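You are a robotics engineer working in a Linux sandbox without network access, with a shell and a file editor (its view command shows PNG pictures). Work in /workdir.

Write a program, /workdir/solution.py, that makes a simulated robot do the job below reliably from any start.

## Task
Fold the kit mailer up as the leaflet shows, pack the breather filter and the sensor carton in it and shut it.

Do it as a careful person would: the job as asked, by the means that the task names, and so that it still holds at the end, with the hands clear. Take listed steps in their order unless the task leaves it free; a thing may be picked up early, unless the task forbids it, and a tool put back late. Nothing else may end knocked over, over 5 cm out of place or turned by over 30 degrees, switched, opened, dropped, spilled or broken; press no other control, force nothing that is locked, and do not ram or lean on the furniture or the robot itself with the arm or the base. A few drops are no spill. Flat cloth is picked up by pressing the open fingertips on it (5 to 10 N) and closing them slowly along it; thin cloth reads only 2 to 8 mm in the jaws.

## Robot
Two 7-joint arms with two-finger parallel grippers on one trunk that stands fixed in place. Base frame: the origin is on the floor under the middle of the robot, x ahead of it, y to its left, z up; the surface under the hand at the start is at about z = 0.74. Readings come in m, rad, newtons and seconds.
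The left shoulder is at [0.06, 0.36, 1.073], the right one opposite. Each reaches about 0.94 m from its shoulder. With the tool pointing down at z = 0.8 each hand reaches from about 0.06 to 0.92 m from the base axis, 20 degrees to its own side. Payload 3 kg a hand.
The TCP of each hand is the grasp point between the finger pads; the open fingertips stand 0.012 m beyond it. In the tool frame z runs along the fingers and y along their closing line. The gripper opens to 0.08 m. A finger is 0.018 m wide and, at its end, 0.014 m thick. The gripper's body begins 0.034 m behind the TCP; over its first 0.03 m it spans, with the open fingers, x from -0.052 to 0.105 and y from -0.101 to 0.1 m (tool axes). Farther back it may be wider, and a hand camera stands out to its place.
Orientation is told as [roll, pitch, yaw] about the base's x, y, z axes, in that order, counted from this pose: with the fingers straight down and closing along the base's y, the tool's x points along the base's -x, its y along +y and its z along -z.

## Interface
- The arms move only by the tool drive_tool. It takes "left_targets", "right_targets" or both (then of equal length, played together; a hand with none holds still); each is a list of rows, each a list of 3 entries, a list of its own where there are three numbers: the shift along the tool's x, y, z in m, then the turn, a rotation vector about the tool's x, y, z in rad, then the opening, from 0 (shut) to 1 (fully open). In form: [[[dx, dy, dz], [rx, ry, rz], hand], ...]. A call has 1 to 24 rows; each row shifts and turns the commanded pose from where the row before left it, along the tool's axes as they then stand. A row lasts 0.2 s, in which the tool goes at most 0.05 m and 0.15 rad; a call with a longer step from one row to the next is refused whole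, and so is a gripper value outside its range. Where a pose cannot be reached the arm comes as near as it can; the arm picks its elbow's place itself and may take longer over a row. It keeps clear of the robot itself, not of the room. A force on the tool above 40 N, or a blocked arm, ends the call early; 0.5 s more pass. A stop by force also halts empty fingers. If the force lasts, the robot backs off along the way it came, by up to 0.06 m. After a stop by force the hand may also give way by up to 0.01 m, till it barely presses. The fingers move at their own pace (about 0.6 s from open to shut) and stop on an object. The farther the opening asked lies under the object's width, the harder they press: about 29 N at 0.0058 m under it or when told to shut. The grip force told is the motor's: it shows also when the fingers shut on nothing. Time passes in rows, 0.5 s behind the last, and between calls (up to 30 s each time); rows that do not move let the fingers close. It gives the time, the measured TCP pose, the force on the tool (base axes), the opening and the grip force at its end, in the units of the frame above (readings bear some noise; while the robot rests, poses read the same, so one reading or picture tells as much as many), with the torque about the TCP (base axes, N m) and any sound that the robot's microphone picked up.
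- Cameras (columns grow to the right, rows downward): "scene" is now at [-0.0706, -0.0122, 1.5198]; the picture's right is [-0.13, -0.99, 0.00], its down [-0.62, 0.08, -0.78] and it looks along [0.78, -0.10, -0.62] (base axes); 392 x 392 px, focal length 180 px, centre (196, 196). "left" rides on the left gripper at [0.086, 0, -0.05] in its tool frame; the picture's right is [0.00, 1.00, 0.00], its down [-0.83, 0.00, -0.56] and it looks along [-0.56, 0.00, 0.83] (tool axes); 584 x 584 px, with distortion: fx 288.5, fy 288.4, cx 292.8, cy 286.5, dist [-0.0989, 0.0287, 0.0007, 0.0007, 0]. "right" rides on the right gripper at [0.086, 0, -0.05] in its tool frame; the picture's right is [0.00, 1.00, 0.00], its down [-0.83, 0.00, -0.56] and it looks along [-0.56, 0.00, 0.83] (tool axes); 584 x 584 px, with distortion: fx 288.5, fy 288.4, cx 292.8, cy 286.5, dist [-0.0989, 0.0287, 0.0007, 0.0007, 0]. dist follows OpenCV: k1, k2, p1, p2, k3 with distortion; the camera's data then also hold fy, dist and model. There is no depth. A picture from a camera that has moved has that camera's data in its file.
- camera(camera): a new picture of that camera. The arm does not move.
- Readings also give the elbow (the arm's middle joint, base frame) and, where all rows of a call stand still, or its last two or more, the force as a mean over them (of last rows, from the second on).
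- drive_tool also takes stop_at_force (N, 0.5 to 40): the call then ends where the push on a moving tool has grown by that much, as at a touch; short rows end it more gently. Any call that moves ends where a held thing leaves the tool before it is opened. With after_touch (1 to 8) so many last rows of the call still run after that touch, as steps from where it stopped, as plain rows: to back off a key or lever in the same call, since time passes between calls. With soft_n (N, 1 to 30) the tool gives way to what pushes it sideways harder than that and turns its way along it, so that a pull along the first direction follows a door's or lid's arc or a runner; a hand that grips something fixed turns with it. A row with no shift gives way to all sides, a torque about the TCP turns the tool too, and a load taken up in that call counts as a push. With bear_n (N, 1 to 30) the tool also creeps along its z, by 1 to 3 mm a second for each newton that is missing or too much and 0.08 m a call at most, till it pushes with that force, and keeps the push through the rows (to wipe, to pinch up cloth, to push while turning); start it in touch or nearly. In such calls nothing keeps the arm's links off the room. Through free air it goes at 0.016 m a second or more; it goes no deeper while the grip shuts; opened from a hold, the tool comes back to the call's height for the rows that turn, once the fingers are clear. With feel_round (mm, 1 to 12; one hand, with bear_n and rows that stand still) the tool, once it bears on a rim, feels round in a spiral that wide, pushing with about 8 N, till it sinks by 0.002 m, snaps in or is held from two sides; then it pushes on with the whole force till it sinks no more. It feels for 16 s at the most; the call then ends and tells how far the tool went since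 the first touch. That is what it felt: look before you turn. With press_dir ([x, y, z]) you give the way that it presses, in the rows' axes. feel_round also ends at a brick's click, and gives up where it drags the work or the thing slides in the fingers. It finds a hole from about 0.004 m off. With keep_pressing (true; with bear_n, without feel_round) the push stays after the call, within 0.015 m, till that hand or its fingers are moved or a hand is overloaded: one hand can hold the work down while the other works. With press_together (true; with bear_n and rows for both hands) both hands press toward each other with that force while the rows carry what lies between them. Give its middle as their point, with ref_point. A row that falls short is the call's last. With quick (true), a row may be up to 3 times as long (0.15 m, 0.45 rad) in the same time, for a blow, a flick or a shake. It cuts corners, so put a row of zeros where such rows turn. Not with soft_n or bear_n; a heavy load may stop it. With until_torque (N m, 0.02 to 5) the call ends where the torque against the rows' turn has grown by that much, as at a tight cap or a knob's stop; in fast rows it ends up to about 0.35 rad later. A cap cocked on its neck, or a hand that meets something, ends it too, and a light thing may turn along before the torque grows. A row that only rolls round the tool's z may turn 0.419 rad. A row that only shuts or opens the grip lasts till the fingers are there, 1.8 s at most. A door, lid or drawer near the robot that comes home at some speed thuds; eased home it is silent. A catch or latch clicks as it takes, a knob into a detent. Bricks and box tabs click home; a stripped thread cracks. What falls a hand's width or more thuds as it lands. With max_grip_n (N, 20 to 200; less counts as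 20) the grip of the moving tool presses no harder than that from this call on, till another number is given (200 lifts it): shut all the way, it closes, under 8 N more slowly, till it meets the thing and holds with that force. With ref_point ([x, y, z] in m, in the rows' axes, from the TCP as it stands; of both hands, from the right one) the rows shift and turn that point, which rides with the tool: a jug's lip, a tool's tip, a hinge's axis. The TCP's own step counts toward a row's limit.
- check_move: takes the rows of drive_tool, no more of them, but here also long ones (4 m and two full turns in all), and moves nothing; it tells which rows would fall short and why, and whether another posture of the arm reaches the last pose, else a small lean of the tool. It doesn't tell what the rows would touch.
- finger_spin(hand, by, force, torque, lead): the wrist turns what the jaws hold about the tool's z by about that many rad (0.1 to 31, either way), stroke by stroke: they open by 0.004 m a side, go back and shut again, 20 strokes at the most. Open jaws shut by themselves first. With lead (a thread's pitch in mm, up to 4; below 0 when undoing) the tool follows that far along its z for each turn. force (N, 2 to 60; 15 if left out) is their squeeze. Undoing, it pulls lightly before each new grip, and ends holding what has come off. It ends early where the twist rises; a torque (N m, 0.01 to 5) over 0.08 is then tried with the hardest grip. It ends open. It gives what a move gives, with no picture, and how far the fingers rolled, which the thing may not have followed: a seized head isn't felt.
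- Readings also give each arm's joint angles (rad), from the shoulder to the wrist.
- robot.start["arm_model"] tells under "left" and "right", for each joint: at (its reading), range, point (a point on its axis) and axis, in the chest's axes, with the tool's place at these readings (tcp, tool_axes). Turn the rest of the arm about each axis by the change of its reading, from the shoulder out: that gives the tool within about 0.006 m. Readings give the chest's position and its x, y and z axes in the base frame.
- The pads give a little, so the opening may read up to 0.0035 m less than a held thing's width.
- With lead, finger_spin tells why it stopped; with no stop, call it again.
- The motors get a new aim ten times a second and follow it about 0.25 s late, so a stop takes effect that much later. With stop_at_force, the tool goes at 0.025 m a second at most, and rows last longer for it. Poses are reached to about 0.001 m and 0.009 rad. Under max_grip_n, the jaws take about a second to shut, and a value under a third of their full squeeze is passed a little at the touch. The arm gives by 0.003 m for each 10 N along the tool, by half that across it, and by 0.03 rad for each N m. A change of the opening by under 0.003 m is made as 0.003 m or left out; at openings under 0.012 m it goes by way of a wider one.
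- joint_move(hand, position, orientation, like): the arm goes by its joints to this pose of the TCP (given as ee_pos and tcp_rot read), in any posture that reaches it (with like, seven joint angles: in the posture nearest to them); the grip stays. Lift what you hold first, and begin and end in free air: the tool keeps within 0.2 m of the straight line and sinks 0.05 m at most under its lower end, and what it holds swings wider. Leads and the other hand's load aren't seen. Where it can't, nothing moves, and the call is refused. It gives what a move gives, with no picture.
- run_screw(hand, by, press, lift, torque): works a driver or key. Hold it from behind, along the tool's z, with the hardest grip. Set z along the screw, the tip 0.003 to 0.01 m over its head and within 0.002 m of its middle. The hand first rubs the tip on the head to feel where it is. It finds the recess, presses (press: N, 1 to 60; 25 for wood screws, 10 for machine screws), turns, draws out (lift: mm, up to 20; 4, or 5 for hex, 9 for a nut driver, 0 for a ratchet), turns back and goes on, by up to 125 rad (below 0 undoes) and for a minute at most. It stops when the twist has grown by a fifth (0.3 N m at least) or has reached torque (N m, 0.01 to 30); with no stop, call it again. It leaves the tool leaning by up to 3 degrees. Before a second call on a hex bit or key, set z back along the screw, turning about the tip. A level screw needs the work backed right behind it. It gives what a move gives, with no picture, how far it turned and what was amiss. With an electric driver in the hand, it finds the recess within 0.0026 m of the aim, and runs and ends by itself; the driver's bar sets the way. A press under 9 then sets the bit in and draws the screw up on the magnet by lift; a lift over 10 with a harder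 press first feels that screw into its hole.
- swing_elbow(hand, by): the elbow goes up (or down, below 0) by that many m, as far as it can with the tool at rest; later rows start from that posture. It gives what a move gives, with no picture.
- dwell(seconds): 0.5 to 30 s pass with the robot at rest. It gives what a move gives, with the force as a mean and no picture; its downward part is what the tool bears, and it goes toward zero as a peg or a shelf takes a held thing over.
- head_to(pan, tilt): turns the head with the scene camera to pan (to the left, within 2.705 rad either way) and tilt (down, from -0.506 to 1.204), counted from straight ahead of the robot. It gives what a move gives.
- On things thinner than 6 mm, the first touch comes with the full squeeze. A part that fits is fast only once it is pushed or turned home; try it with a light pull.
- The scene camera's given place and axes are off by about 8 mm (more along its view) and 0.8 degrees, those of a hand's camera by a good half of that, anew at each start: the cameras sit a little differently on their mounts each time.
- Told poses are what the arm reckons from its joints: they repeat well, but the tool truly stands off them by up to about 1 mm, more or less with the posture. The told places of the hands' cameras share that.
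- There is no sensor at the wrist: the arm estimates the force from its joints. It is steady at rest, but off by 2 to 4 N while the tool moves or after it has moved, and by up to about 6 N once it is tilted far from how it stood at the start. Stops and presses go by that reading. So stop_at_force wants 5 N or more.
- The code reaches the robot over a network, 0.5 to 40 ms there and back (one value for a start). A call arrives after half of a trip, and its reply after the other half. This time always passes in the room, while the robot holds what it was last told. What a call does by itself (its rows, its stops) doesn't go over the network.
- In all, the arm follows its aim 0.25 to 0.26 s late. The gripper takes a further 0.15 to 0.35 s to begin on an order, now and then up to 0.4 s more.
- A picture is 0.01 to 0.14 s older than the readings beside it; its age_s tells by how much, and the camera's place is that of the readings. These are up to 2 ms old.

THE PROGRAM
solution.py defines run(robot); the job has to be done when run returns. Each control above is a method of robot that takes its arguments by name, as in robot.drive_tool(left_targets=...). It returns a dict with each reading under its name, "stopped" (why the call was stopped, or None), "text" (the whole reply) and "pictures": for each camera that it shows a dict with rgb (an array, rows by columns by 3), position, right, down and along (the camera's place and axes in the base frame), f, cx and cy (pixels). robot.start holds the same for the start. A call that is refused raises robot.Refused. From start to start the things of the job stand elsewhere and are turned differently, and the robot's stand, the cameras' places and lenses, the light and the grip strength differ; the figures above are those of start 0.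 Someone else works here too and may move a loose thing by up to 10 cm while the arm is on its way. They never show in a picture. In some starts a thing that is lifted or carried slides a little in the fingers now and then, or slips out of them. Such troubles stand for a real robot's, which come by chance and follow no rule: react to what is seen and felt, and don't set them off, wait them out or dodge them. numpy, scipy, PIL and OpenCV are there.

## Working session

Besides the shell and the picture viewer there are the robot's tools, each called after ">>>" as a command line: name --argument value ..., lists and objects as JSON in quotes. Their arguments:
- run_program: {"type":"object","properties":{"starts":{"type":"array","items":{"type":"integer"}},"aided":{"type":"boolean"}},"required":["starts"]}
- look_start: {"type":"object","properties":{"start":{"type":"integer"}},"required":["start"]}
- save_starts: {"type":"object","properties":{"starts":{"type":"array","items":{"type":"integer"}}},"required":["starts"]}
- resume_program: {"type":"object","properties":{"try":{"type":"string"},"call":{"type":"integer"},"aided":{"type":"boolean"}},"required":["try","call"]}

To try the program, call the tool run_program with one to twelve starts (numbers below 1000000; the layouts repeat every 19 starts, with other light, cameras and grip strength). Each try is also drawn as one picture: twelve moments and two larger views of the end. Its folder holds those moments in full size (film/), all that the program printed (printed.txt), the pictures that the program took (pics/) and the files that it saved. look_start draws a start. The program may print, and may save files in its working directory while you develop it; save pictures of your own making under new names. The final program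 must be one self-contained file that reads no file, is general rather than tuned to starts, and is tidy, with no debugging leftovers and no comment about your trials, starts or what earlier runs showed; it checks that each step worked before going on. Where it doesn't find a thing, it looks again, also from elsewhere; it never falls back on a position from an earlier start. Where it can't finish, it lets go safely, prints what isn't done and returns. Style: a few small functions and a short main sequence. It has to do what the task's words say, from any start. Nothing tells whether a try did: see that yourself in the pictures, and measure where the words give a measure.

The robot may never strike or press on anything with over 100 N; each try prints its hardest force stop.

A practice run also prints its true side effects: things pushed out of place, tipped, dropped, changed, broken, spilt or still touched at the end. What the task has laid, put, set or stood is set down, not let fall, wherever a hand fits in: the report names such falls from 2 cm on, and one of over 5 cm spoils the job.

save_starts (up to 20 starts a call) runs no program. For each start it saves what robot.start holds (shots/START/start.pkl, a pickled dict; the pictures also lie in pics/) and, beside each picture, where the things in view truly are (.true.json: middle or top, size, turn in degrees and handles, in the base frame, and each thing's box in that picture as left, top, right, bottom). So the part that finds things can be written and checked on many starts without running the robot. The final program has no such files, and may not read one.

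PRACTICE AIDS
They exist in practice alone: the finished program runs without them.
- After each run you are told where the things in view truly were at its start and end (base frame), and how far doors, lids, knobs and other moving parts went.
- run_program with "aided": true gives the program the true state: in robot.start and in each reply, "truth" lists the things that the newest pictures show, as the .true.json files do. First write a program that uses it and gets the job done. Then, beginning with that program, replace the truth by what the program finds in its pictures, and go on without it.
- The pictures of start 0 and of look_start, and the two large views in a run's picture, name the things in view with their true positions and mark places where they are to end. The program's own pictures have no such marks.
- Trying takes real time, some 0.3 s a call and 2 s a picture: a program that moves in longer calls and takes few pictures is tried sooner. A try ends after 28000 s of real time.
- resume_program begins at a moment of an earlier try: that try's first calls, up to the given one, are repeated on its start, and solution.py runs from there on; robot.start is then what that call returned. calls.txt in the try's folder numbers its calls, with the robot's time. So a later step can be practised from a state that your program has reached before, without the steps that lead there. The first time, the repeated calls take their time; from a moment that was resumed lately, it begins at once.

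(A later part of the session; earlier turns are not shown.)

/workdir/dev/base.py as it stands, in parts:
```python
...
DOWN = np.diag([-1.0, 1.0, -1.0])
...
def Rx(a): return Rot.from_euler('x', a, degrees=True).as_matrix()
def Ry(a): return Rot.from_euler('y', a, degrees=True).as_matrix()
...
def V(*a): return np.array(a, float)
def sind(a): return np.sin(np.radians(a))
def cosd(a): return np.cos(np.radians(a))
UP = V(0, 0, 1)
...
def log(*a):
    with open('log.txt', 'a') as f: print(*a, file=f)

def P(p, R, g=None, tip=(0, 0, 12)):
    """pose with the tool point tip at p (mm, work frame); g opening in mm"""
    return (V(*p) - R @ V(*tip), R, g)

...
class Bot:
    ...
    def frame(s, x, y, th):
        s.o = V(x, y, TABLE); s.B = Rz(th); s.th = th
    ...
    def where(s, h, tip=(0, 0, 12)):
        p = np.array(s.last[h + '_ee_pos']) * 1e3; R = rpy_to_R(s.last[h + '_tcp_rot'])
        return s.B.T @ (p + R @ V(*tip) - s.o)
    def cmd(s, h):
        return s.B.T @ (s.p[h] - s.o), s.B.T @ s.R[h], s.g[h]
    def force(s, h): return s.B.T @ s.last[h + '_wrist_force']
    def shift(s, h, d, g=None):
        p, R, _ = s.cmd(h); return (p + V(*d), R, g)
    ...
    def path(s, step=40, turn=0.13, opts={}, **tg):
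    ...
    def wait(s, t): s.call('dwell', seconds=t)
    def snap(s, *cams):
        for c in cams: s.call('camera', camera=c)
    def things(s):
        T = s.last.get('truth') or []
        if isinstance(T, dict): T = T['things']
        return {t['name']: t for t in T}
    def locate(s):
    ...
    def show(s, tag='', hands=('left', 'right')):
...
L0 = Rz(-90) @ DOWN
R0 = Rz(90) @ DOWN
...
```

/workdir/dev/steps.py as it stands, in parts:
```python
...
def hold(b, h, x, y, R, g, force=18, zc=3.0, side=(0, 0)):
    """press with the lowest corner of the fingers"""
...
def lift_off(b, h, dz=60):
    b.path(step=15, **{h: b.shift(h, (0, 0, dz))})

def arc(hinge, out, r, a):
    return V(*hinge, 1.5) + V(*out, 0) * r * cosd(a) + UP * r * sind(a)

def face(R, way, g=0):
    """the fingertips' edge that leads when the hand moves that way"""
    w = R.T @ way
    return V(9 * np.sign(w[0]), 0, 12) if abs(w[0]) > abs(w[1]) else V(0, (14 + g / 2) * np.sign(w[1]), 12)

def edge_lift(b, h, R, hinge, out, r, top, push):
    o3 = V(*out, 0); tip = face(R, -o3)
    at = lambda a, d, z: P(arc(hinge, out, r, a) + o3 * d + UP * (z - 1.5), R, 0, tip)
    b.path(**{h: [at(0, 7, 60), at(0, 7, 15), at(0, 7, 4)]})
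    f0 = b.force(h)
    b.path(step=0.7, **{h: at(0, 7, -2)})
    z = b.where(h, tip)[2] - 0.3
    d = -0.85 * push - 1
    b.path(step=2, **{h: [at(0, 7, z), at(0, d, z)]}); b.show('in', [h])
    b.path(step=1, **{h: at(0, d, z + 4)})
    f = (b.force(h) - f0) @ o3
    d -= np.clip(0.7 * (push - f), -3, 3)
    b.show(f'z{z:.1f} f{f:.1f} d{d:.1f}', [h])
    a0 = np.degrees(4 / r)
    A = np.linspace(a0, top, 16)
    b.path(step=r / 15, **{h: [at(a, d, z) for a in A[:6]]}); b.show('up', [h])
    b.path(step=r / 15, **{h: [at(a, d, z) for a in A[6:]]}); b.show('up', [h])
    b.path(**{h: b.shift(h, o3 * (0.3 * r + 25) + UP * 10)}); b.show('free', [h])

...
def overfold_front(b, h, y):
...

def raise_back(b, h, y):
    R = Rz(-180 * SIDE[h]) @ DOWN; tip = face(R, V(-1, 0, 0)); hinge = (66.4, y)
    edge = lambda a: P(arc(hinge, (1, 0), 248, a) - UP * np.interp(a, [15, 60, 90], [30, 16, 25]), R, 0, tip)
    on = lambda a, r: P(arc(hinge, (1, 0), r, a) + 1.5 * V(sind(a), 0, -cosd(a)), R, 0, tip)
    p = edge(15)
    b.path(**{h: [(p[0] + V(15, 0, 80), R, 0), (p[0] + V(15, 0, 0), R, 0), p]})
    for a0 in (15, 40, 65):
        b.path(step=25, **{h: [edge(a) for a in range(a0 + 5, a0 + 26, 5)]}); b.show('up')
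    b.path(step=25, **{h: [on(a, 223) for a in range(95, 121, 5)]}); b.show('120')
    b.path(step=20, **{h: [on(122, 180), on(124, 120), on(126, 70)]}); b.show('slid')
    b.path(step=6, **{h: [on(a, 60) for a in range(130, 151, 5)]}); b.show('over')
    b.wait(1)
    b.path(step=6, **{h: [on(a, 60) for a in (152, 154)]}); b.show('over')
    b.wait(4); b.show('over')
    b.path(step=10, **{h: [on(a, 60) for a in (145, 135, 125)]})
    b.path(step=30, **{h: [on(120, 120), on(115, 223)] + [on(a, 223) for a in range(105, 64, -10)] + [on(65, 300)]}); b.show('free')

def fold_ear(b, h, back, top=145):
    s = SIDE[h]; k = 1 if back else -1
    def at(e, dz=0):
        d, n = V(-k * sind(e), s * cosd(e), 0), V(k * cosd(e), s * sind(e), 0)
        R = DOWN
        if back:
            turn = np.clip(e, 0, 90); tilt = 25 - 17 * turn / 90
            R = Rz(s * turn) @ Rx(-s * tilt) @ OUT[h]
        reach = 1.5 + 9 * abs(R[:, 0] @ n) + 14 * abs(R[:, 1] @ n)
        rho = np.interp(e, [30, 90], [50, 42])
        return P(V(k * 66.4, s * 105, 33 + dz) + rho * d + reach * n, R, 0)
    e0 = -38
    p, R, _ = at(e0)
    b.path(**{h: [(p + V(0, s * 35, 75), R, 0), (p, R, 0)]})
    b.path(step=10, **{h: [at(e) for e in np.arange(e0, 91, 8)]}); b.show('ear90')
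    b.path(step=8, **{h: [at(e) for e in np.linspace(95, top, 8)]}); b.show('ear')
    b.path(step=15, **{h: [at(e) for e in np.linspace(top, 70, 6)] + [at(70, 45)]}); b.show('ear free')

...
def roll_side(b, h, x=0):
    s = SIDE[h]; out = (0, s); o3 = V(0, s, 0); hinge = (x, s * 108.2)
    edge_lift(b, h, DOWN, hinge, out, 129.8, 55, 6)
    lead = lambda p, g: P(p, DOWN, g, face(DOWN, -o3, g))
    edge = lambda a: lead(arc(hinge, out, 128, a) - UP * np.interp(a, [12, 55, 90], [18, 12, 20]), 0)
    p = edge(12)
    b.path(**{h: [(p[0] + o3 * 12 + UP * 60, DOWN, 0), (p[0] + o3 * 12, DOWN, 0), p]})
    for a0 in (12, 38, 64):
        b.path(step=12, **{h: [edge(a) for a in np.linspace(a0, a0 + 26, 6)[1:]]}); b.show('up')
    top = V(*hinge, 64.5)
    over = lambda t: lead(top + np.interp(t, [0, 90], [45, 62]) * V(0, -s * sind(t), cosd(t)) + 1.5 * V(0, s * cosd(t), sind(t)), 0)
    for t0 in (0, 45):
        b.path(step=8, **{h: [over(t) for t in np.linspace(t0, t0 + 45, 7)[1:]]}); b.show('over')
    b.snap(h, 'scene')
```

>>> run_program --starts '[0]' --aided true

```text
start 0: the program ran to its end; ended at 39 s after 31 calls; force stops 1, the hardest at 40 N; side effects: sk box front is still touched; picture: runs/032_start0/film.png
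truly, at the start (base frame, m): kit mailer middle [0.53, 0.05, 0.741], turned -93.0 degrees; breather filter middle [0.686, 0.25, 0.76], turned 163.0 degrees; kit mailer inside top [0.534, 0.05, 0.743], turned -93.0 degrees; sensor carton middle [0.662, -0.178, 0.754], turned 0.0 degrees; kit mailer right back ear middle [0.62, -0.089, 0.741], turned to 0.0 degrees (shut 90.0, open 0.0); kit mailer right inner wall middle [0.519, -0.159, 0.741], turned to 0.0 degrees (shut 90.0, open 0.0); kit mailer right wall top middle [0.521, -0.124, 0.741], turned to 0.0 degrees (shut 90.0, open 0.0); kit mailer right lid wing middle [0.72, -0.08, 0.741], turned to 0.0 degrees (shut 90.0, open 0.0); kit mailer right outer wall middle [0.523, -0.09, 0.741], turned to 0.0 degrees (shut 90.0, open 0.0); kit mailer left front ear middle [0.44, 0.19, 0.741], turned to -0.0 degrees (shut 90.0, open 0.0); kit mailer left outer wall middle [0.537, 0.19, 0.741], turned to 0.0 degrees (shut 90.0, open 0.0); kit mailer left wall top middle [0.538, 0.225, 0.741], turned to 0.0 degrees (shut 90.0, open 0.0); kit mailer left inner wall middle [0.54, 0.259, 0.741], turned to 0.0 degrees (shut 90.0, open 0.0); kit mailer back wall middle [0.628, 0.045, 0.741], turned to -0.0 degrees (shut 90.0, open 0.0); kit mailer right front ear middle [0.426, -0.08, 0.741], turned to -0.0 degrees (shut 90.0, open 0.0); kit mailer lid middle [0.724, 0.041, 0.741], turned to -0.0 degrees (shut 90.0, open 0.0)
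truly, at the end (base frame, m): kit mailer middle [0.449, 0.056, 0.742], turned -90.0 degrees; kit mailer inside top [0.453, 0.056, 0.743], turned -90.0 degrees; sensor carton middle [0.662, -0.178, 0.754], turned 0.0 degrees; kit mailer front wall middle [0.382, 0.056, 0.773], turned to 87.8 degrees (shut 90.0, open 0.0); kit mailer left front ear middle [0.382, 0.191, 0.772], turned to 0.0 degrees (shut 90.0, open 0.0); kit mailer left outer wall middle [0.45, 0.196, 0.742], turned to 0.1 degrees (shut 90.0, open 0.0); kit mailer left inner wall middle [0.45, 0.265, 0.742], turned to -0.0 degrees (shut 90.0, open 0.0); kit mailer back wall middle [0.547, 0.056, 0.742], turned to 0.2 degrees (shut 90.0, open 0.0); kit mailer right front ear middle [0.381, -0.079, 0.772], turned to 0.0 degrees (shut 90.0, open 0.0); kit mailer right lid wing middle [0.645, -0.065, 0.742], turned to 0.0 degrees (shut 90.0, open 0.0); kit mailer right outer wall middle [0.449, -0.084, 0.742], turned to 0.0 degrees (shut 90.0, open 0.0); kit mailer right back ear middle [0.545, -0.079, 0.742], turned to 0.0 degrees (shut 90.0, open 0.0); kit mailer right inner wall middle [0.448, -0.153, 0.742], turned to -0.0 degrees (shut 90.0, open 0.0); kit mailer right wall top middle [0.448, -0.119, 0.742], turned to -0.0 degrees (shut 90.0, open 0.0); kit mailer lid middle [0.644, 0.055, 0.742], turned to 0.0 degrees (shut 90.0, open 0.0); kit mailer tuck flap middle [0.736, 0.055, 0.742], turned to 0.0 degrees (shut 90.0, open 0.0)
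truly, parts that move: kit mailer right back ear turns from 90 (shut) to 0 (open) degrees: 0 at the start, 0 to 0 on the way, 0 at the end; kit mailer right inner wall turns from 90 (shut) to 0 (open) degrees: 0 at the start, 0 to 0 on the way, -0 at the end; kit mailer right wall top turns from 90 (shut) to 0 (open) degrees: 0 at the start, 0 to 0 on the way, -0 at the end; kit mailer right lid wing turns from 90 (shut) to 0 (open) degrees: 0 at the start, 0 to 0 on the way, 0 at the end; kit mailer right outer wall turns from 90 (shut) to 0 (open) degrees: 0 at the start, 0 to 0 on the way, 0 at the end; kit mailer left front ear turns from 90 (shut) to 0 (open) degrees: -0 at the start, -0 to -0 on the way, 0 at the end; kit mailer left outer wall turns from 90 (shut) to 0 (open) degrees: 0 at the start, 0 to 0.1 on the way, 0.1 at the end; kit mailer left wall top turns from 90 (shut) to 0 (open) degrees: 0 at the start, 0 to 0 on the way, -0 at the end
```

```bash
cd /workdir; ./lg
```

```text
runs/032_start0
located [529.7  50.1] -2.9
7/10s hold  | [ 0. -0.  1.] -0 t0 | r [26.4 -4.5  8.4] F[ 1. -1. 26.]
11/16s in  | [ 0. -0.  1.] -0 t0 | l [-142.    45.6    0.5] F[-20.   2.   8.]
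12/18s z-0.1 f11.0 d-8.8  | [2. 0. 1.] -0 t0 | l [-139.5   46.     2. ] F[-11.  -1.  -1.]
13/19s up fw=18 | [2. 0. 1.] -0 t0 | l [-135.8   46.5   20. ] F[-12.   1.  -1.]
14/22s up fw=58 | [2. 0. 1.] -0 t0 | l [-110.4   46.1   53.4] F[-11.   2.   9.]
15/23s free fw=25 | [2. 0. 1.] -0 t0 | l [-151.    44.9   62.1] F[ 0.  1. -0.]
18/27s up fw=28 | [2. 0. 1.] -0 t0 | l [-94.   54.6  28.1] F[-4. -1. -1.]
19/29s up fw=60 | [2. 0. 1.] -0 t0 | l [-76.4  54.7  46.3] F[-7. -1.  2.]
20/31s up fw=87 | [2. 0. 1.] -0 t0 | l [-62.5  54.7  47. ] F[-4. -0.  6.]
22/33s pinched fw=88 | [2. 0. 1.] -0 t0 | l [-64.8  54.6  47.1] F[-1. -0.  6.] | r [28.2 -4.9  8.4] F[ 6.  1. 25.]
0.0027 29.1
located [533.4  50.2] -2.9
   ! stopped in row 1 (left hand): the force on the tool passed its limit at 40 N (the readings are from after the stop); the commanded pose is now the measured one
28/39s STOP fw=88 | [-1.  1.  2.] 0 t0 | l [-69.2  55.7  47.8] F[ 0. -1.  0.] | r [ 167.7 -260.1  150.4] F[2. 0. 1.]
```

```bash
cd /workdir; sed -n 21,29p runs/032_start0/calls.txt; cat > dev/e11.py <<'E'
def main(b):
    RH = Ry(38) @ DOWN
    b.frame(533.4, 50.2, -2.9)
    grip = b.cmd('left')
    b.path(left=b.shift('left', (0, 0, 4)))
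    b.frame(450, 55, 0)
    b.path(step=20, turn=0.06, left=(grip[0] + V(0, 0, 4), grip[1], 0))
    b.path(step=0.8, left=grip); b.snap('scene'); b.show('carried')
    hold(b, 'right', 110, -20, RH, 80, 25); b.snap('scene')
    overfold_front(b, 'left', 55)
    lift_off(b, 'right', 30)
    RS = Rx(15) @ R0
    b.path(left=P((100, 200, 180), DOWN, 0), right=P((20, -190, 120), RS, 80)); b.snap('scene'); b.locate()
    hold(b, 'right', 0, -192, RS, 80, 25); b.snap('scene')
    RL = Ry(-10) @ DOWN
    b.path(left=P((300, -30, 100), RL, 0))
    edge_lift(b, 'left', RL, (66.4, -60), (1, 0), 249.1, 45, 4.5)
    b.snap('scene')
    raise_back(b, 'left', -60)
    b.snap('scene')
E
./mk e11
```

```text
21 32.1 s drive_tool
22 32.9 s drive_tool
23 34.6 s drive_tool
24 36.3 s drive_tool
25 36.3 s camera
26 37.0 s drive_tool
27 38.5 s drive_tool
28 39.4 s drive_tool
29 39.4 s camera
```

>>> resume_program --try "032_start0" --call 25 --aided true

```text
start 0: the program ran to its end; ended at 95 s after 40 calls; force stops 0; side effects: sk box right inner is still touched; picture: runs/033_start0/film.png
truly, at the start (base frame, m): kit mailer middle [0.53, 0.05, 0.741], turned -93.0 degrees; breather filter middle [0.686, 0.25, 0.76], turned 163.0 degrees; kit mailer inside top [0.534, 0.05, 0.743], turned -93.0 degrees; sensor carton middle [0.662, -0.178, 0.754], turned 0.0 degrees; kit mailer right back ear middle [0.62, -0.089, 0.741], turned to 0.0 degrees (shut 90.0, open 0.0); kit mailer right inner wall middle [0.519, -0.159, 0.741], turned to 0.0 degrees (shut 90.0, open 0.0); kit mailer right wall top middle [0.521, -0.124, 0.741], turned to 0.0 degrees (shut 90.0, open 0.0); kit mailer right lid wing middle [0.72, -0.08, 0.741], turned to 0.0 degrees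 (shut 90.0, open 0.0); kit mailer right outer wall middle [0.523, -0.09, 0.741], turned to 0.0 degrees (shut 90.0, open 0.0); kit mailer left front ear middle [0.44, 0.19, 0.741], turned to -0.0 degrees (shut 90.0, open 0.0); kit mailer left outer wall middle [0.537, 0.19, 0.741], turned to 0.0 degrees (shut 90.0, open 0.0); kit mailer left wall top middle [0.538, 0.225, 0.741], turned to 0.0 degrees (shut 90.0, open 0.0); kit mailer left inner wall middle [0.54, 0.259, 0.741], turned to 0.0 degrees (shut 90.0, open 0.0); kit mailer back wall middle [0.628, 0.045, 0.741], turned to -0.0 degrees (shut 90.0, open 0.0); kit mailer right front ear middle [0.426, -0.08, 0.741], turned to -0.0 degrees (shut 90.0, open 0.0); kit mailer lid middle [0.724, 0.041, 0.741], turned to -0.0 degrees (shut 90.0, open 0.0)
truly, at the end (base frame, m): kit mailer middle [0.447, 0.054, 0.742], turned -90.0 degrees; breather filter middle [0.686, 0.25, 0.76], turned 163.0 degrees; kit mailer inside top [0.451, 0.054, 0.743], turned -90.0 degrees; sensor carton middle [0.662, -0.178, 0.754], turned 0.0 degrees; kit mailer right inner wall middle [0.448, -0.155, 0.741], turned to 0.3 degrees (shut 90.0, open 0.0); kit mailer right wall top middle [0.447, -0.12, 0.741], turned to -0.2 degrees (shut 90.0, open 0.0); kit mailer right outer wall middle [0.447, -0.086, 0.742], turned to -0.2 degrees (shut 90.0, open 0.0); kit mailer right front ear middle [0.371, -0.079, 0.772], turned to -17.2 degrees (shut 90.0, open 0.0); kit mailer tuck flap middle [0.734, 0.055, 0.742], turned to 1.0 degrees (shut 90.0, open 0.0); kit mailer right back ear middle [0.544, -0.08, 0.742], turned to 0.0 degrees (shut 90.0, open 0.0); kit mailer right lid wing middle [0.643, -0.066, 0.742], turned to 0.4 degrees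 (shut 90.0, open 0.0); kit mailer lid middle [0.642, 0.055, 0.742], turned to 0.1 degrees (shut 90.0, open 0.0); kit mailer front wall middle [0.38, 0.054, 0.773], turned to 88.0 degrees (shut 90.0, open 0.0); kit mailer back wall middle [0.545, 0.055, 0.742], turned to -0.1 degrees (shut 90.0, open 0.0); leaflet middle [0.992, 0.096, 0.873], turned -92.0 degrees; kit mailer left lid wing middle [0.643, 0.175, 0.742], turned to 0.0 degrees (shut 90.0, open 0.0)
truly, parts that move: kit mailer right back ear turns from 90 (shut) to 0 (open) degrees: 0 at the start, 0 to 0 on the way, 0 at the end; kit mailer right inner wall turns from 90 (shut) to 0 (open) degrees: 0 at the start, 0 to 0.4 on the way, 0.3 at the end; kit mailer right wall top turns from 90 (shut) to 0 (open) degrees: 0 at the start, -0.2 to 0 on the way, -0.2 at the end; kit mailer right lid wing turns from 90 (shut) to 0 (open) degrees: 0 at the start, 0 to 0.4 on the way, 0.4 at the end; kit mailer right outer wall turns from 90 (shut) to 0 (open) degrees: 0 at the start, -0.3 to 0 on the way, -0.2 at the end; kit mailer left front ear turns from 90 (shut) to 0 (open) degrees: -0 at the start, -41 to -0 on the way, -17.2 at the end; kit mailer left outer wall turns from 90 (shut) to 0 (open) degrees: 0 at the start, 0 to 0 on the way, 0 at the end; kit mailer left wall top turns from 90 (shut) to 0 (open) degrees: 0 at the start, 0 to 0 on the way, 0 at the end
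```

```bash
cd /workdir; ./lg
```

```text
runs/033_start0
4/40s carried fw=89 | [-1.  0.  1.] 0 t0 | l [-69.   54.6  47.1] F[-1.  1.  7.] | r [ 167.6 -259.6  150.3] F[2. 1. 0.]
9/47s hold fw=89 | [-1.  0.  1.] 0 t0 | r [111.  -20.    8.2] F[-2. -2. 26.]
12/52s over fw=141 lfe=-7 | [0. 1. 1.] 0 t0 | l [-15.9  54.9  30.3] F[-15.   3.  18.] | r [111.7 -19.9   8.2] F[ 0. -2. 25.]
14/55s over fw=147 lfe=-23 | [0. 1. 1.] 0 t0 | l [-13.1  54.9  26.5] F[-13.   2.  21.] | r [111.7 -19.9   8.3] F[ 0. -2. 24.]
15/59s over fw=152 lfe=-41 | [0. 1. 1.] 0 t0 | l [-11.7  55.   23.7] F[-9. -0. 13.] | r [111.7 -19.9   8.3] F[-0. -2. 25.]
17/63s free fw=88 lfe=-17 | [0. 1. 2.] 0 t0 | l [-62.5  55.5 126.2] F[ 0. -0.  0.] | r [111.7 -19.9   8.3] F[ 1.  0. 24.]
located [449.1  54.6] -0.5
25/74s hold fw=88 rfe=-17 | [-0. -1.  2.] 0 t0 | r [   0.8 -192.7    5.1] F[-1. -0. 28.]
30/82s in fw=88 rfe=-17 | [-1. -1.  2.] 0 t0 | l [323.7 -56.7   2.2] F[10.  1.  5.]
31/83s z0.3 f10.6 d-1.8 fw=88 rfe=-17 | [-2. -1.  2.] 0 t0 | l [323.1 -56.    2.1] F[10.  2.  1.]
32/85s up fw=88 rfe=-17 | [-2. -1.  2.] 0 t0 | l [312.7 -58.6  62.4] F[-1. -1. -1.]
33/88s up fw=88 rfe=-17 | [-2. -1.  2.] 0 t0 | l [249.6 -58.6 172.8] F[ 1. -0. -1.]
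34/89s free fw=88 rfe=-17 | [-2. -1.  2.] 0 t0 | l [349.5 -58.6 181.8] F[1. 1. 0.]
   ! left hand out of reach, approached as far as the arm can: row 3 (row 3: the arm is stretched; short by 0.04 m and 0.0 rad)
37/96s OFF left 36 fw=88 rfe=-17 | [-2. -1.  2.] 0 t0 | l [327.2 -57.6  69.9] F[ 0.  0. -0.] | r [   0.4 -192.9    5.1] F[-1. -0. 28.]
```

```bash
cd /workdir; sed -n 49,53p runs/033_start0/calls.txt; python3 - <<'E'
import re
s=open('dev/steps.py').read()
a=s.index("    d = -0.85 * push - 1"); e=s.index("    a0 = np.degrees(4 / r)")
s=s[:a]+"""    d = -push
    b.path(step=2, **{h: [at(0, 7, z), at(0, d, z)]}); b.show('in', [h])
    b.path(step=1, **{h: at(0, d, z + 4)}); b.show(f'z{z:.1f}', [h])
"""+s[e:]
a=s.index("def raise_back"); e=s.index("def fold_ear")
s=s[:a]+'''def raise_back(b, h, y):
    hinge = (66.4, y); tip = V(9, 0, 12)
    R = lambda a: Ry(np.interp(a, [25, 60, 90, 122], [-15, 0, 0, 30])) @ DOWN
    edge = lambda a: P(arc(hinge, (1, 0), 248, a) - UP * np.interp(a, [15, 60, 90], [25, 16, 25]), R(a), 0, tip)
    on = lambda a, r: P(arc(hinge, (1, 0), r, a) + 1.5 * V(sind(a), 0, -cosd(a)), R(a), 0, tip)
    p, R0_, _ = edge(15)
    b.path(**{h: [(p + V(10, 0, 80), R0_, 0), (p + V(10, 0, 0), R0_, 0), (p, R0_, 0)]})
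    for a0 in (15, 40, 65):
        b.path(step=25, **{h: [edge(a) for a in range(a0 + 5, a0 + 26, 5)]}); b.show('up')
    b.path(step=25, **{h: [on(a, 223) for a in range(95, 121, 5)]}); b.show('120')
    b.path(step=20, **{h: [on(122, 180), on(124, 120), on(126, 70)]}); b.show('slid')
    b.path(step=6, **{h: [on(a, 58) for a in range(130, 151, 5)]}); b.show('over')
    b.wait(1)
    b.path(step=6, **{h: [on(a, 58) for a in (152, 154)]}); b.show('over')
    b.wait(4); b.show('over')
    b.path(step=10, **{h: [on(a, 58) for a in (145, 135, 125)]})
    b.path(step=30, **{h: [on(122, 120), on(120, 223)] + [on(a, 223) for a in range(110, 64, -10)] + [on(65, 300)]}); b.show('free')

'''+s[e:]
s=s.replace("129.8, 55, 6)","129.8, 55, 7)")
open('dev/steps.py','w').write(s)
E
cat > dev/e12.py <<'E'
def main(b):
    b.frame(448, 54, -0.5)
    RL = Ry(-10) @ DOWN
    b.path(left=P((300, -30, 100), RL, 0))
    edge_lift(b, 'left', RL, (66.4, -60), (1, 0), 249.1, 45, 5.5)
    b.snap('scene')
    raise_back(b, 'left', -60)
    b.snap('scene')
E
./mk e12
```

```text
49 73.2 s drive_tool
50 73.9 s drive_tool
51 73.9 s camera
52 76.0 s drive_tool
53 77.5 s drive_tool
```

>>> resume_program --try "033_start0" --call 51 --aided true

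```text
start 0: the program ran to its end; ended at 115 s after 22 calls; force stops 0; side effects: sk box right inner is still touched; picture: runs/034_start0/film.png
truly, at the start (base frame, m): kit mailer middle [0.53, 0.05, 0.741], turned -93.0 degrees; breather filter middle [0.686, 0.25, 0.76], turned 163.0 degrees; kit mailer inside top [0.534, 0.05, 0.743], turned -93.0 degrees; sensor carton middle [0.662, -0.178, 0.754], turned 0.0 degrees; kit mailer right back ear middle [0.62, -0.089, 0.741], turned to 0.0 degrees (shut 90.0, open 0.0); kit mailer right inner wall middle [0.519, -0.159, 0.741], turned to 0.0 degrees (shut 90.0, open 0.0); kit mailer right wall top middle [0.521, -0.124, 0.741], turned to 0.0 degrees (shut 90.0, open 0.0); kit mailer right lid wing middle [0.72, -0.08, 0.741], turned to 0.0 degrees (shut 90.0, open 0.0); kit mailer right outer wall middle [0.523, -0.09, 0.741], turned to 0.0 degrees (shut 90.0, open 0.0); kit mailer left front ear middle [0.44, 0.19, 0.741], turned to -0.0 degrees (shut 90.0, open 0.0); kit mailer left outer wall middle [0.537, 0.19, 0.741], turned to 0.0 degrees (shut 90.0, open 0.0); kit mailer left wall top middle [0.538, 0.225, 0.741], turned to 0.0 degrees (shut 90.0, open 0.0); kit mailer left inner wall middle [0.54, 0.259, 0.741], turned to 0.0 degrees (shut 90.0, open 0.0); kit mailer back wall middle [0.628, 0.045, 0.741], turned to -0.0 degrees (shut 90.0, open 0.0); kit mailer right front ear middle [0.426, -0.08, 0.741], turned to -0.0 degrees (shut 90.0, open 0.0); kit mailer lid middle [0.724, 0.041, 0.741], turned to -0.0 degrees (shut 90.0, open 0.0)
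truly, at the end (base frame, m): kit mailer middle [0.447, 0.055, 0.742], turned -90.0 degrees; breather filter middle [0.686, 0.25, 0.76], turned 163.0 degrees; kit mailer inside top [0.451, 0.055, 0.743], turned -90.0 degrees; sensor carton middle [0.662, -0.178, 0.754], turned 0.0 degrees; kit mailer right inner wall middle [0.448, -0.155, 0.741], turned to 0.3 degrees (shut 90.0, open 0.0); kit mailer right wall top middle [0.448, -0.12, 0.741], turned to -0.3 degrees (shut 90.0, open 0.0); kit mailer right outer wall middle [0.448, -0.085, 0.742], turned to -0.0 degrees (shut 90.0, open 0.0); kit mailer right front ear middle [0.371, -0.079, 0.771], turned to -17.2 degrees (shut 90.0, open 0.0); kit mailer right back ear middle [0.544, -0.08, 0.742], turned to 0.0 degrees (shut 90.0, open 0.0); kit mailer front wall middle [0.38, 0.054, 0.773], turned to 88.0 degrees (shut 90.0, open 0.0); kit mailer right lid wing middle [0.644, -0.066, 0.742], turned to 1.0 degrees (shut 90.0, open 0.0); kit mailer back wall middle [0.545, 0.055, 0.742], turned to -0.0 degrees (shut 90.0, open 0.0); kit mailer lid middle [0.642, 0.055, 0.742], turned to 0.0 degrees (shut 90.0, open 0.0); kit mailer tuck flap middle [0.735, 0.055, 0.742], turned to 1.0 degrees (shut 90.0, open 0.0); kit mailer left outer wall middle [0.447, 0.195, 0.742], turned to 0.2 degrees (shut 90.0, open 0.0); kit mailer left lid wing middle [0.643, 0.175, 0.742], turned to 0.1 degrees (shut 90.0, open 0.0)
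truly, parts that move: kit mailer right back ear turns from 90 (shut) to 0 (open) degrees: 0 at the start, 0 to 0 on the way, 0 at the end; kit mailer right inner wall turns from 90 (shut) to 0 (open) degrees: 0 at the start, 0 to 0.4 on the way, 0.3 at the end; kit mailer right wall top turns from 90 (shut) to 0 (open) degrees: 0 at the start, -0.3 to 0 on the way, -0.3 at the end; kit mailer right lid wing turns from 90 (shut) to 0 (open) degrees: 0 at the start, 0 to 1 on the way, 1 at the end; kit mailer right outer wall turns from 90 (shut) to 0 (open) degrees: 0 at the start, -0.3 to 0 on the way, -0 at the end; kit mailer left front ear turns from 90 (shut) to 0 (open) degrees: -0 at the start, -41 to -0 on the way, -17.2 at the end; kit mailer left outer wall turns from 90 (shut) to 0 (open) degrees: 0 at the start, 0 to 0.2 on the way, 0.2 at the end; kit mailer left wall top turns from 90 (shut) to 0 (open) degrees: 0 at the start, 0 to 0 on the way, 0 at the end
```

```bash
cd /workdir; ./lg
```

```text
runs/034_start0
4/84s in fw=88 rfe=-17 | [-1.  1.  2.] 0 t0 | l [324.4 -57.8   2.9] F[7. 1. 0.]
5/85s z-0.0 fw=88 rfe=-17 | [-1.  1.  2.] 0 t0 | l [324.3 -57.8   7.1] F[7. 2. 0.]
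6/86s up fw=88 rfe=-17 | [-1.  1.  2.] 0 t0 | l [311.7 -59.3  68.4] F[ 0.  1. -0.]
7/89s up fw=88 rfe=-17 | [-1.  1.  2.] 0 t0 | l [247.3 -59.9 177.3] F[ 1.  1. -0.]
8/90s free fw=88 rfe=-17 | [-1.  1.  2.] 0 t0 | l [346.  -59.4 188.1] F[1. 0. 0.]
11/93s up fw=88 rfe=-17 | [-1.  1.  2.] 0 t0 | l [266.7 -59.6 142.5] F[-0.  0. -0.] | r [   1.4 -191.8    5. ] F[-1. -1. 28.]
12/95s up fw=88 rfe=-17 | [-1.  1.  2.] 0 t0 | l [181.4 -60.1 208.3] F[-0. -1. -2.] | r [   1.4 -191.8    5. ] F[-1. -0. 26.]
13/96s up fw=88 rfe=-17 | [-1.  1.  2.] 0 t0 | l [ 76.4 -60.3 223.4] F[ 1. -2. -1.] | r [   1.4 -191.8    5. ] F[-1. -1. 28.]
14/98s 120 fw=88 lfe=-17 rfe=-17 | [-1.  1.  2.] 0 t0 | l [-35.3 -61.2 190. ] F[ 0. -3.  0.] | r [   1.4 -191.8    5. ] F[-2. -0. 28.]
15/100s slid fw=88 lfe=-17 rfe=-17 | [-1.  1.  2.] 0 t0 | l [ 35.7 -61.   54.2] F[-1. -1. -2.] | r [   1.4 -191.8    5. ] F[-1. -0. 28.]
16/102s over fw=88 lfe=-17 rfe=-17 | [-1.  1.  2.] 0 t0 | l [ 26.5 -60.5  26.3] F[-0. -1. -1.] | r [   1.4 -191.8    5. ] F[-2. -0. 29.]
18/105s over fw=88 lfe=-17 rfe=-17 | [-1.  1.  2.] 0 t0 | l [ 24.6 -61.2  22.5] F[-0. -1. -1.] | r [   1.4 -191.8    5. ] F[-1. -1. 28.]
19/109s over fw=88 lfe=-17 rfe=-17 | [-1.  1.  2.] 0 t0 | l [ 24.8 -61.1  22.7] F[-1. -1. -1.] | r [   1.4 -191.8    5. ] F[-1. -1. 28.]
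21/115s free fw=88 lfe=-17 rfe=-17 | [-1.  1.  2.] 0 t0 | l [203.6 -59.4 272.4] F[-1. -0. -1.] | r [   1.4 -191.8    5. ] F[-2. -1. 29.]
```

```bash
cd /workdir; cat > dev/e12.py <<'E'
def main(b):
    b.frame(448, 54, -0.5); h = 'left'
    ang = lambda: [b.things().get('kit mailer ' + n, {}).get('now') for n in ('back wall', 'lid', 'tuck flap', 'right outer wall')]
    for R, push in ((Ry(-10) @ DOWN, 8), (Ry(-4) @ DOWN, 8)):
        b.path(left=P((300, -30, 100), R, 0))
        hinge = (66.4, -50); out = (1, 0); r = 249.1
        o3 = V(*out, 0); tip = face(R, -o3)
        at = lambda a, d, z: P(arc(hinge, out, r, a) + o3 * d + UP * (z - 1.5), R, 0, tip)
        say = lambda t: log(t, b.where(h, tip).round(1), b.force(h).round(1), ang())
        b.path(**{h: [at(0, 7, 60), at(0, 7, 15), at(0, 7, 4)]}); say('above')
        b.path(step=0.7, **{h: at(0, 7, -2)}); say('touch')
        z = -1.5; d = -push
        b.path(step=2, **{h: [at(0, 7, z), at(0, d, z)]}); say('in')
        for a in (0.5, 1, 2, 3, 5, 7, 10, 13, 16, 20, 25, 30):
            b.path(step=5, **{h: at(a, d, z)}); say(a)
        b.path(left=b.shift(h, (30, 0, 0)))
        say('free')
        if ang()[0] > 3: break
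E
./mk e12
```

```text
(no output)
```

>>> resume_program --try "033_start0" --call 51 --aided true

```text
start 0: the program ran to its end; ended at 117 s after 34 calls; force stops 0; side effects: sk box right inner is still touched; picture: runs/035_start0/film.png
truly, at the start (base frame, m): kit mailer middle [0.53, 0.05, 0.741], turned -93.0 degrees; breather filter middle [0.686, 0.25, 0.76], turned 163.0 degrees; kit mailer inside top [0.534, 0.05, 0.743], turned -93.0 degrees; sensor carton middle [0.662, -0.178, 0.754], turned 0.0 degrees; kit mailer right back ear middle [0.62, -0.089, 0.741], turned to 0.0 degrees (shut 90.0, open 0.0); kit mailer right inner wall middle [0.519, -0.159, 0.741], turned to 0.0 degrees (shut 90.0, open 0.0); kit mailer right wall top middle [0.521, -0.124, 0.741], turned to 0.0 degrees (shut 90.0, open 0.0); kit mailer right lid wing middle [0.72, -0.08, 0.741], turned to 0.0 degrees (shut 90.0, open 0.0); kit mailer right outer wall middle [0.523, -0.09, 0.741], turned to 0.0 degrees (shut 90.0, open 0.0); kit mailer left front ear middle [0.44, 0.19, 0.741], turned to -0.0 degrees (shut 90.0, open 0.0); kit mailer left outer wall middle [0.537, 0.19, 0.741], turned to 0.0 degrees (shut 90.0, open 0.0); kit mailer left wall top middle [0.538, 0.225, 0.741], turned to 0.0 degrees (shut 90.0, open 0.0); kit mailer left inner wall middle [0.54, 0.259, 0.741], turned to 0.0 degrees (shut 90.0, open 0.0); kit mailer back wall middle [0.628, 0.045, 0.741], turned to -0.0 degrees (shut 90.0, open 0.0); kit mailer right front ear middle [0.426, -0.08, 0.741], turned to -0.0 degrees (shut 90.0, open 0.0); kit mailer lid middle [0.724, 0.041, 0.741], turned to -0.0 degrees (shut 90.0, open 0.0)
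truly, at the end (base frame, m): kit mailer middle [0.445, 0.054, 0.742], turned -89.0 degrees; breather filter middle [0.686, 0.25, 0.76], turned 163.0 degrees; kit mailer inside top [0.449, 0.054, 0.744], turned -89.0 degrees; sensor carton middle [0.662, -0.178, 0.754], turned 0.0 degrees; kit mailer right inner wall middle [0.447, -0.155, 0.741], turned to 0.6 degrees (shut 90.0, open 0.0); kit mailer right wall top middle [0.447, -0.12, 0.741], turned to 0.2 degrees (shut 90.0, open 0.0); kit mailer right outer wall middle [0.446, -0.086, 0.742], turned to -0.8 degrees (shut 90.0, open 0.0); kit mailer right front ear middle [0.37, -0.08, 0.772], turned to -17.2 degrees (shut 90.0, open 0.0); kit mailer right back ear middle [0.543, -0.079, 0.743], turned to 1.3 degrees (shut 90.0, open 0.0); kit mailer tuck flap middle [0.732, 0.058, 0.747], turned to 0.4 degrees (shut 90.0, open 0.0); kit mailer lid middle [0.639, 0.057, 0.744], turned to 2.9 degrees (shut 90.0, open 0.0); kit mailer right lid wing middle [0.642, -0.064, 0.744], turned to 0.1 degrees (shut 90.0, open 0.0); kit mailer front wall middle [0.377, 0.054, 0.774], turned to 87.9 degrees (shut 90.0, open 0.0); kit mailer back wall middle [0.543, 0.056, 0.742], turned to -0.8 degrees (shut 90.0, open 0.0); leaflet middle [0.992, 0.096, 0.873], turned -92.0 degrees; kit mailer left lid wing middle [0.639, 0.177, 0.744], turned to -0.1 degrees (shut 90.0, open 0.0)
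truly, parts that move: kit mailer right back ear turns from 90 (shut) to 0 (open) degrees: 0 at the start, 0 to 1.3 on the way, 1.3 at the end; kit mailer right inner wall turns from 90 (shut) to 0 (open) degrees: 0 at the start, 0 to 0.6 on the way, 0.6 at the end; kit mailer right wall top turns from 90 (shut) to 0 (open) degrees: 0 at the start, -0.3 to 0.2 on the way, 0.2 at the end; kit mailer right lid wing turns from 90 (shut) to 0 (open) degrees: 0 at the start, 0 to 0.1 on the way, 0.1 at the end; kit mailer right outer wall turns from 90 (shut) to 0 (open) degrees: 0 at the start, -0.8 to 0 on the way, -0.8 at the end; kit mailer left front ear turns from 90 (shut) to 0 (open) degrees: -0 at the start, -0 to -0 on the way, -0 at the end; kit mailer left outer wall turns from 90 (shut) to 0 (open) degrees: 0 at the start, 0 to 0 on the way, 0 at the end; kit mailer left wall top turns from 90 (shut) to 0 (open) degrees: 0 at the start, 0 to 0 on the way, 0 at the end
```

```bash
cd /workdir; ./lg
```

```text
runs/035_start0
above [325.4 -49.4   5.2] [-0.6  0.1  0.3] [-0.0, 0.0, -0.0, -0.0]
touch [325.3 -48.9   0.3] [ 0.  -0.6  2. ] [-0.0, 0.0, -0.0, -0.0]
in [314.7 -46.2   0.6] [10.3  2.9  0.4] [-0.0, 0.0, -0.0, -0.0]
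0.5 [314.5 -46.1   1.5] [10.7  2.5 -0.4] [-0.0, 0.2, 0.1, -0.0]
1 [314.3 -46.3   4.1] [9.1 2.9 0. ] [0.0, 0.9, 0.3, -0.0]
2 [314.1 -46.1   8.8] [ 9.3  2.8 -0.3] [0.4, 1.5, 0.7, -0.0]
3 [313.7 -46.3  12.5] [10.4  2.7 -0.4] [0.7, 2.3, 1.2, -0.0]
5 [312.9 -46.4  21.5] [ 8.5  2.9 -0.6] [1.6, 3.6, 1.5, -0.0]
7 [311.9 -46.2  30.7] [10.   2.5 -0.3] [2.8, 4.9, 1.7, 0.0]
10 [310.  -46.4  42.9] [8.5 2.9 0.7] [4.3, 6.5, 2.0, 0.0]
13 [304.2 -49.5  54.3] [ 0.8 -0.7 -0.9] [-0.0, 0.2, 0.9, -0.1]
16 [300.7 -49.3  67. ] [ 1.   0.6 -1.2] [-0.0, 0.2, 0.9, -0.0]
20 [295.4 -49.4  83.8] [ 0.4  0.7 -0.3] [-0.0, 0.2, 0.9, -0.0]
25 [287.3 -49.9 103.4] [-0.5 -1.  -1. ] [-0.0, 0.2, 0.9, -0.0]
30 [276.9 -49.5 122.9] [ 1.  -0.6 -0.4] [-0.0, 0.2, 0.9, -0.0]
free [306.7 -50.1 122. ] [ 0.6 -0.4 -0.5] [-0.0, 0.2, 0.9, -0.0]
above [326.1 -49.3   4.8] [1.5 0.7 0.5] [-0.0, 0.2, 0.9, -0.0]
touch [326.4 -49.9   0.5] [0.1 0.6 4. ] [-0.0, 0.2, 0.9, -0.0]
in [314.  -49.1   0.5] [ 7.3 -0.   3. ] [-0.0, 0.2, 0.9, -0.0]
0.5 [313.7 -48.7   0.5] [8.1 0.4 0.2] [-0.0, 0.2, 0.9, -0.0]
1 [313.3 -48.4   2.2] [ 8.2  0.1 -0.8] [0.0, 0.6, 0.9, -0.0]
2 [313.4 -48.3   6.4] [ 8.5  0.9 -0.4] [0.5, 1.2, 0.9, 0.0]
3 [313.  -48.   10.9] [7.7 1.5 0.5] [1.1, 1.9, 0.9, 0.0]
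5 [312.7 -48.   19.1] [6.9 0.9 0.3] [2.2, 3.0, 0.9, 0.0]
7 [311.5 -48.   28.2] [ 6.7  0.6 -0.4] [3.3, 4.2, 0.9, 0.0]
10 [309.5 -48.   41.4] [ 6.4  0.8 -0.8] [4.9, 6.2, 1.1, 0.0]
13 [306.7 -48.   53.6] [ 8.1  0.1 -1. ] [6.2, 8.1, 2.0, 0.0]
16 [303.2 -48.1  67.1] [ 7.   0.8 -0.6] [7.8, 9.8, 2.8, 0.0]
20 [297.7 -48.3  83. ] [7.2 0.4 0.8] [9.7, 12.3, 3.9, 0.0]
25 [289.  -48.5 102.6] [5.4 0.7 0.4] [12.5, 14.8, 5.0, 0.0]
30 [277.9 -48.8 122. ] [4.2 0.  0.9] [14.1, 19.6, 5.0, 0.0]
free [306.7 -50.  122.2] [ 0.3 -0.5 -0.5] [-0.8, 2.9, 0.4, -0.8]
```

```bash
cd /workdir; python3 - <<'E'
s=open('dev/steps.py').read()
s=s.replace("    z = b.where(h, tip)[2] - 0.3\n","    z = -1.5\n")
s=s.replace("    b.path(step=1, **{h: at(0, d, z + 4)}); b.show(f'z{z:.1f}', [h])\n","    b.path(step=1.5, **{h: at(0, d, z + 6)}); b.show(f'z{z:.1f}', [h])\n")
s=s.replace("a0 = np.degrees(4 / r)","a0 = np.degrees(6 / r)")
s=s.replace("np.interp(a, [15, 60, 90], [25, 16, 25]), R(a), 0, tip)","np.interp(a, [8, 60, 90], [22, 16, 25]), R(a), 0, tip)")
s=s.replace("p, R0_, _ = edge(15)","p, R0_, _ = edge(8)").replace("[-15, 0, 0, 30]","[-8, 0, 0, 30]")
s=s.replace("[edge(a) for a in range(a0 + 5, a0 + 26, 5)]","[edge(a) for a in range(a0, a0 + 26, 5)]")
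open('dev/steps.py','w').write(s)
E
cat > dev/e12.py <<'E'
def main(b):
    b.frame(448, 54, -0.5)
    RL = Ry(-3) @ DOWN
    b.path(left=P((300, -30, 100), RL, 0))
    for k in range(2):
        edge_lift(b, 'left', RL, (66.4, -50), (1, 0), 249.1, 55, 8)
        if b.things()['kit mailer back wall']['now'] > 5: break
    b.snap('scene')
    raise_back(b, 'left', -50)
    b.path(left=P((100, 250, 270), DOWN, 0)); b.path(left=P((-80, 250, 150), DOWN, 0)); b.snap('scene')
    fold_ear(b, 'left', False)
    b.path(left=P((-20, 240, 130), L0, 0))
    fold_ear(b, 'left', True)
    b.path(left=P((-20, 240, 130), DOWN, 0)); b.snap('scene'); b.show()
E
./mk e12
```

```text
(no output)
```

>>> resume_program --try "033_start0" --call 51 --aided true

```text
start 0: the program ran to its end; ended at 163 s after 43 calls; force stops 0; side effects: sk box right inner is still touched; picture: runs/036_start0/film.png
truly, at the start (base frame, m): kit mailer middle [0.53, 0.05, 0.741], turned -93.0 degrees; breather filter middle [0.686, 0.25, 0.76], turned 163.0 degrees; kit mailer inside top [0.534, 0.05, 0.743], turned -93.0 degrees; sensor carton middle [0.662, -0.178, 0.754], turned 0.0 degrees; kit mailer right back ear middle [0.62, -0.089, 0.741], turned to 0.0 degrees (shut 90.0, open 0.0); kit mailer right inner wall middle [0.519, -0.159, 0.741], turned to 0.0 degrees (shut 90.0, open 0.0); kit mailer right wall top middle [0.521, -0.124, 0.741], turned to 0.0 degrees (shut 90.0, open 0.0); kit mailer right lid wing middle [0.72, -0.08, 0.741], turned to 0.0 degrees (shut 90.0, open 0.0); kit mailer right outer wall middle [0.523, -0.09, 0.741], turned to 0.0 degrees (shut 90.0, open 0.0); kit mailer left front ear middle [0.44, 0.19, 0.741], turned to -0.0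 degrees (shut 90.0, open 0.0); kit mailer left outer wall middle [0.537, 0.19, 0.741], turned to 0.0 degrees (shut 90.0, open 0.0); kit mailer left wall top middle [0.538, 0.225, 0.741], turned to 0.0 degrees (shut 90.0, open 0.0); kit mailer left inner wall middle [0.54, 0.259, 0.741], turned to 0.0 degrees (shut 90.0, open 0.0); kit mailer back wall middle [0.628, 0.045, 0.741], turned to -0.0 degrees (shut 90.0, open 0.0); kit mailer right front ear middle [0.426, -0.08, 0.741], turned to -0.0 degrees (shut 90.0, open 0.0); kit mailer lid middle [0.724, 0.041, 0.741], turned to -0.0 degrees (shut 90.0, open 0.0)
truly, at the end (base frame, m): kit mailer middle [0.478, 0.045, 0.742], turned -98.0 degrees; breather filter middle [0.686, 0.25, 0.76], turned 163.0 degrees; kit mailer inside top [0.482, 0.044, 0.743], turned -98.0 degrees; sensor carton middle [0.662, -0.178, 0.754], turned 0.0 degrees; kit mailer right wall top middle [0.453, -0.129, 0.741], turned to -0.3 degrees (shut 90.0, open 0.0); kit mailer right inner wall middle [0.448, -0.163, 0.741], turned to 0.3 degrees (shut 90.0, open 0.0); kit mailer right outer wall middle [0.458, -0.094, 0.742], turned to 0.0 degrees (shut 90.0, open 0.0); kit mailer right front ear middle [0.383, -0.077, 0.771], turned to -17.1 degrees (shut 90.0, open 0.0); kit mailer right back ear middle [0.535, -0.1, 0.77], turned to -7.7 degrees (shut 90.0, open 0.0); kit mailer right lid wing middle [0.525, -0.084, 0.867], turned to 0.2 degrees (shut 90.0, open 0.0); kit mailer left front ear middle [0.43, 0.187, 0.772], turned to 2.6 degrees (shut 90.0, open 0.0); kit mailer left inner wall middle [0.507, 0.252, 0.742], turned to 0.9 degrees (shut 90.0, open 0.0); kit mailer left wall top middle [0.502, 0.218, 0.742], turned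 to 0.7 degrees (shut 90.0, open 0.0); kit mailer left lid wing middle [0.538, 0.147, 0.862], turned to 58.1 degrees (shut 90.0, open 0.0); kit mailer left outer wall middle [0.497, 0.183, 0.742], turned to -0.1 degrees (shut 90.0, open 0.0); kit mailer front wall middle [0.41, 0.054, 0.773], turned to 86.6 degrees (shut 90.0, open 0.0)
truly, parts that move: kit mailer right back ear turns from 90 (shut) to 0 (open) degrees: 0 at the start, -23.7 to 0 on the way, -7.7 at the end; kit mailer right inner wall turns from 90 (shut) to 0 (open) degrees: 0 at the start, 0 to 3.9 on the way, 0.3 at the end; kit mailer right wall top turns from 90 (shut) to 0 (open) degrees: 0 at the start, -0.3 to 2.6 on the way, -0.3 at the end; kit mailer right lid wing turns from 90 (shut) to 0 (open) degrees: 0 at the start, 0 to 0.2 on the way, 0.2 at the end; kit mailer right outer wall turns from 90 (shut) to 0 (open) degrees: 0 at the start, -8.4 to 3.5 on the way, 0 at the end; kit mailer left front ear turns from 90 (shut) to 0 (open) degrees: -0 at the start, -17.2 to 13.8 on the way, 2.6 at the end; kit mailer left outer wall turns from 90 (shut) to 0 (open) degrees: 0 at the start, -7.6 to 2.2 on the way, -0.1 at the end; kit mailer left wall top turns from 90 (shut) to 0 (open) degrees: 0 at the start, 0 to 4 on the way, 0.7 at the end
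```

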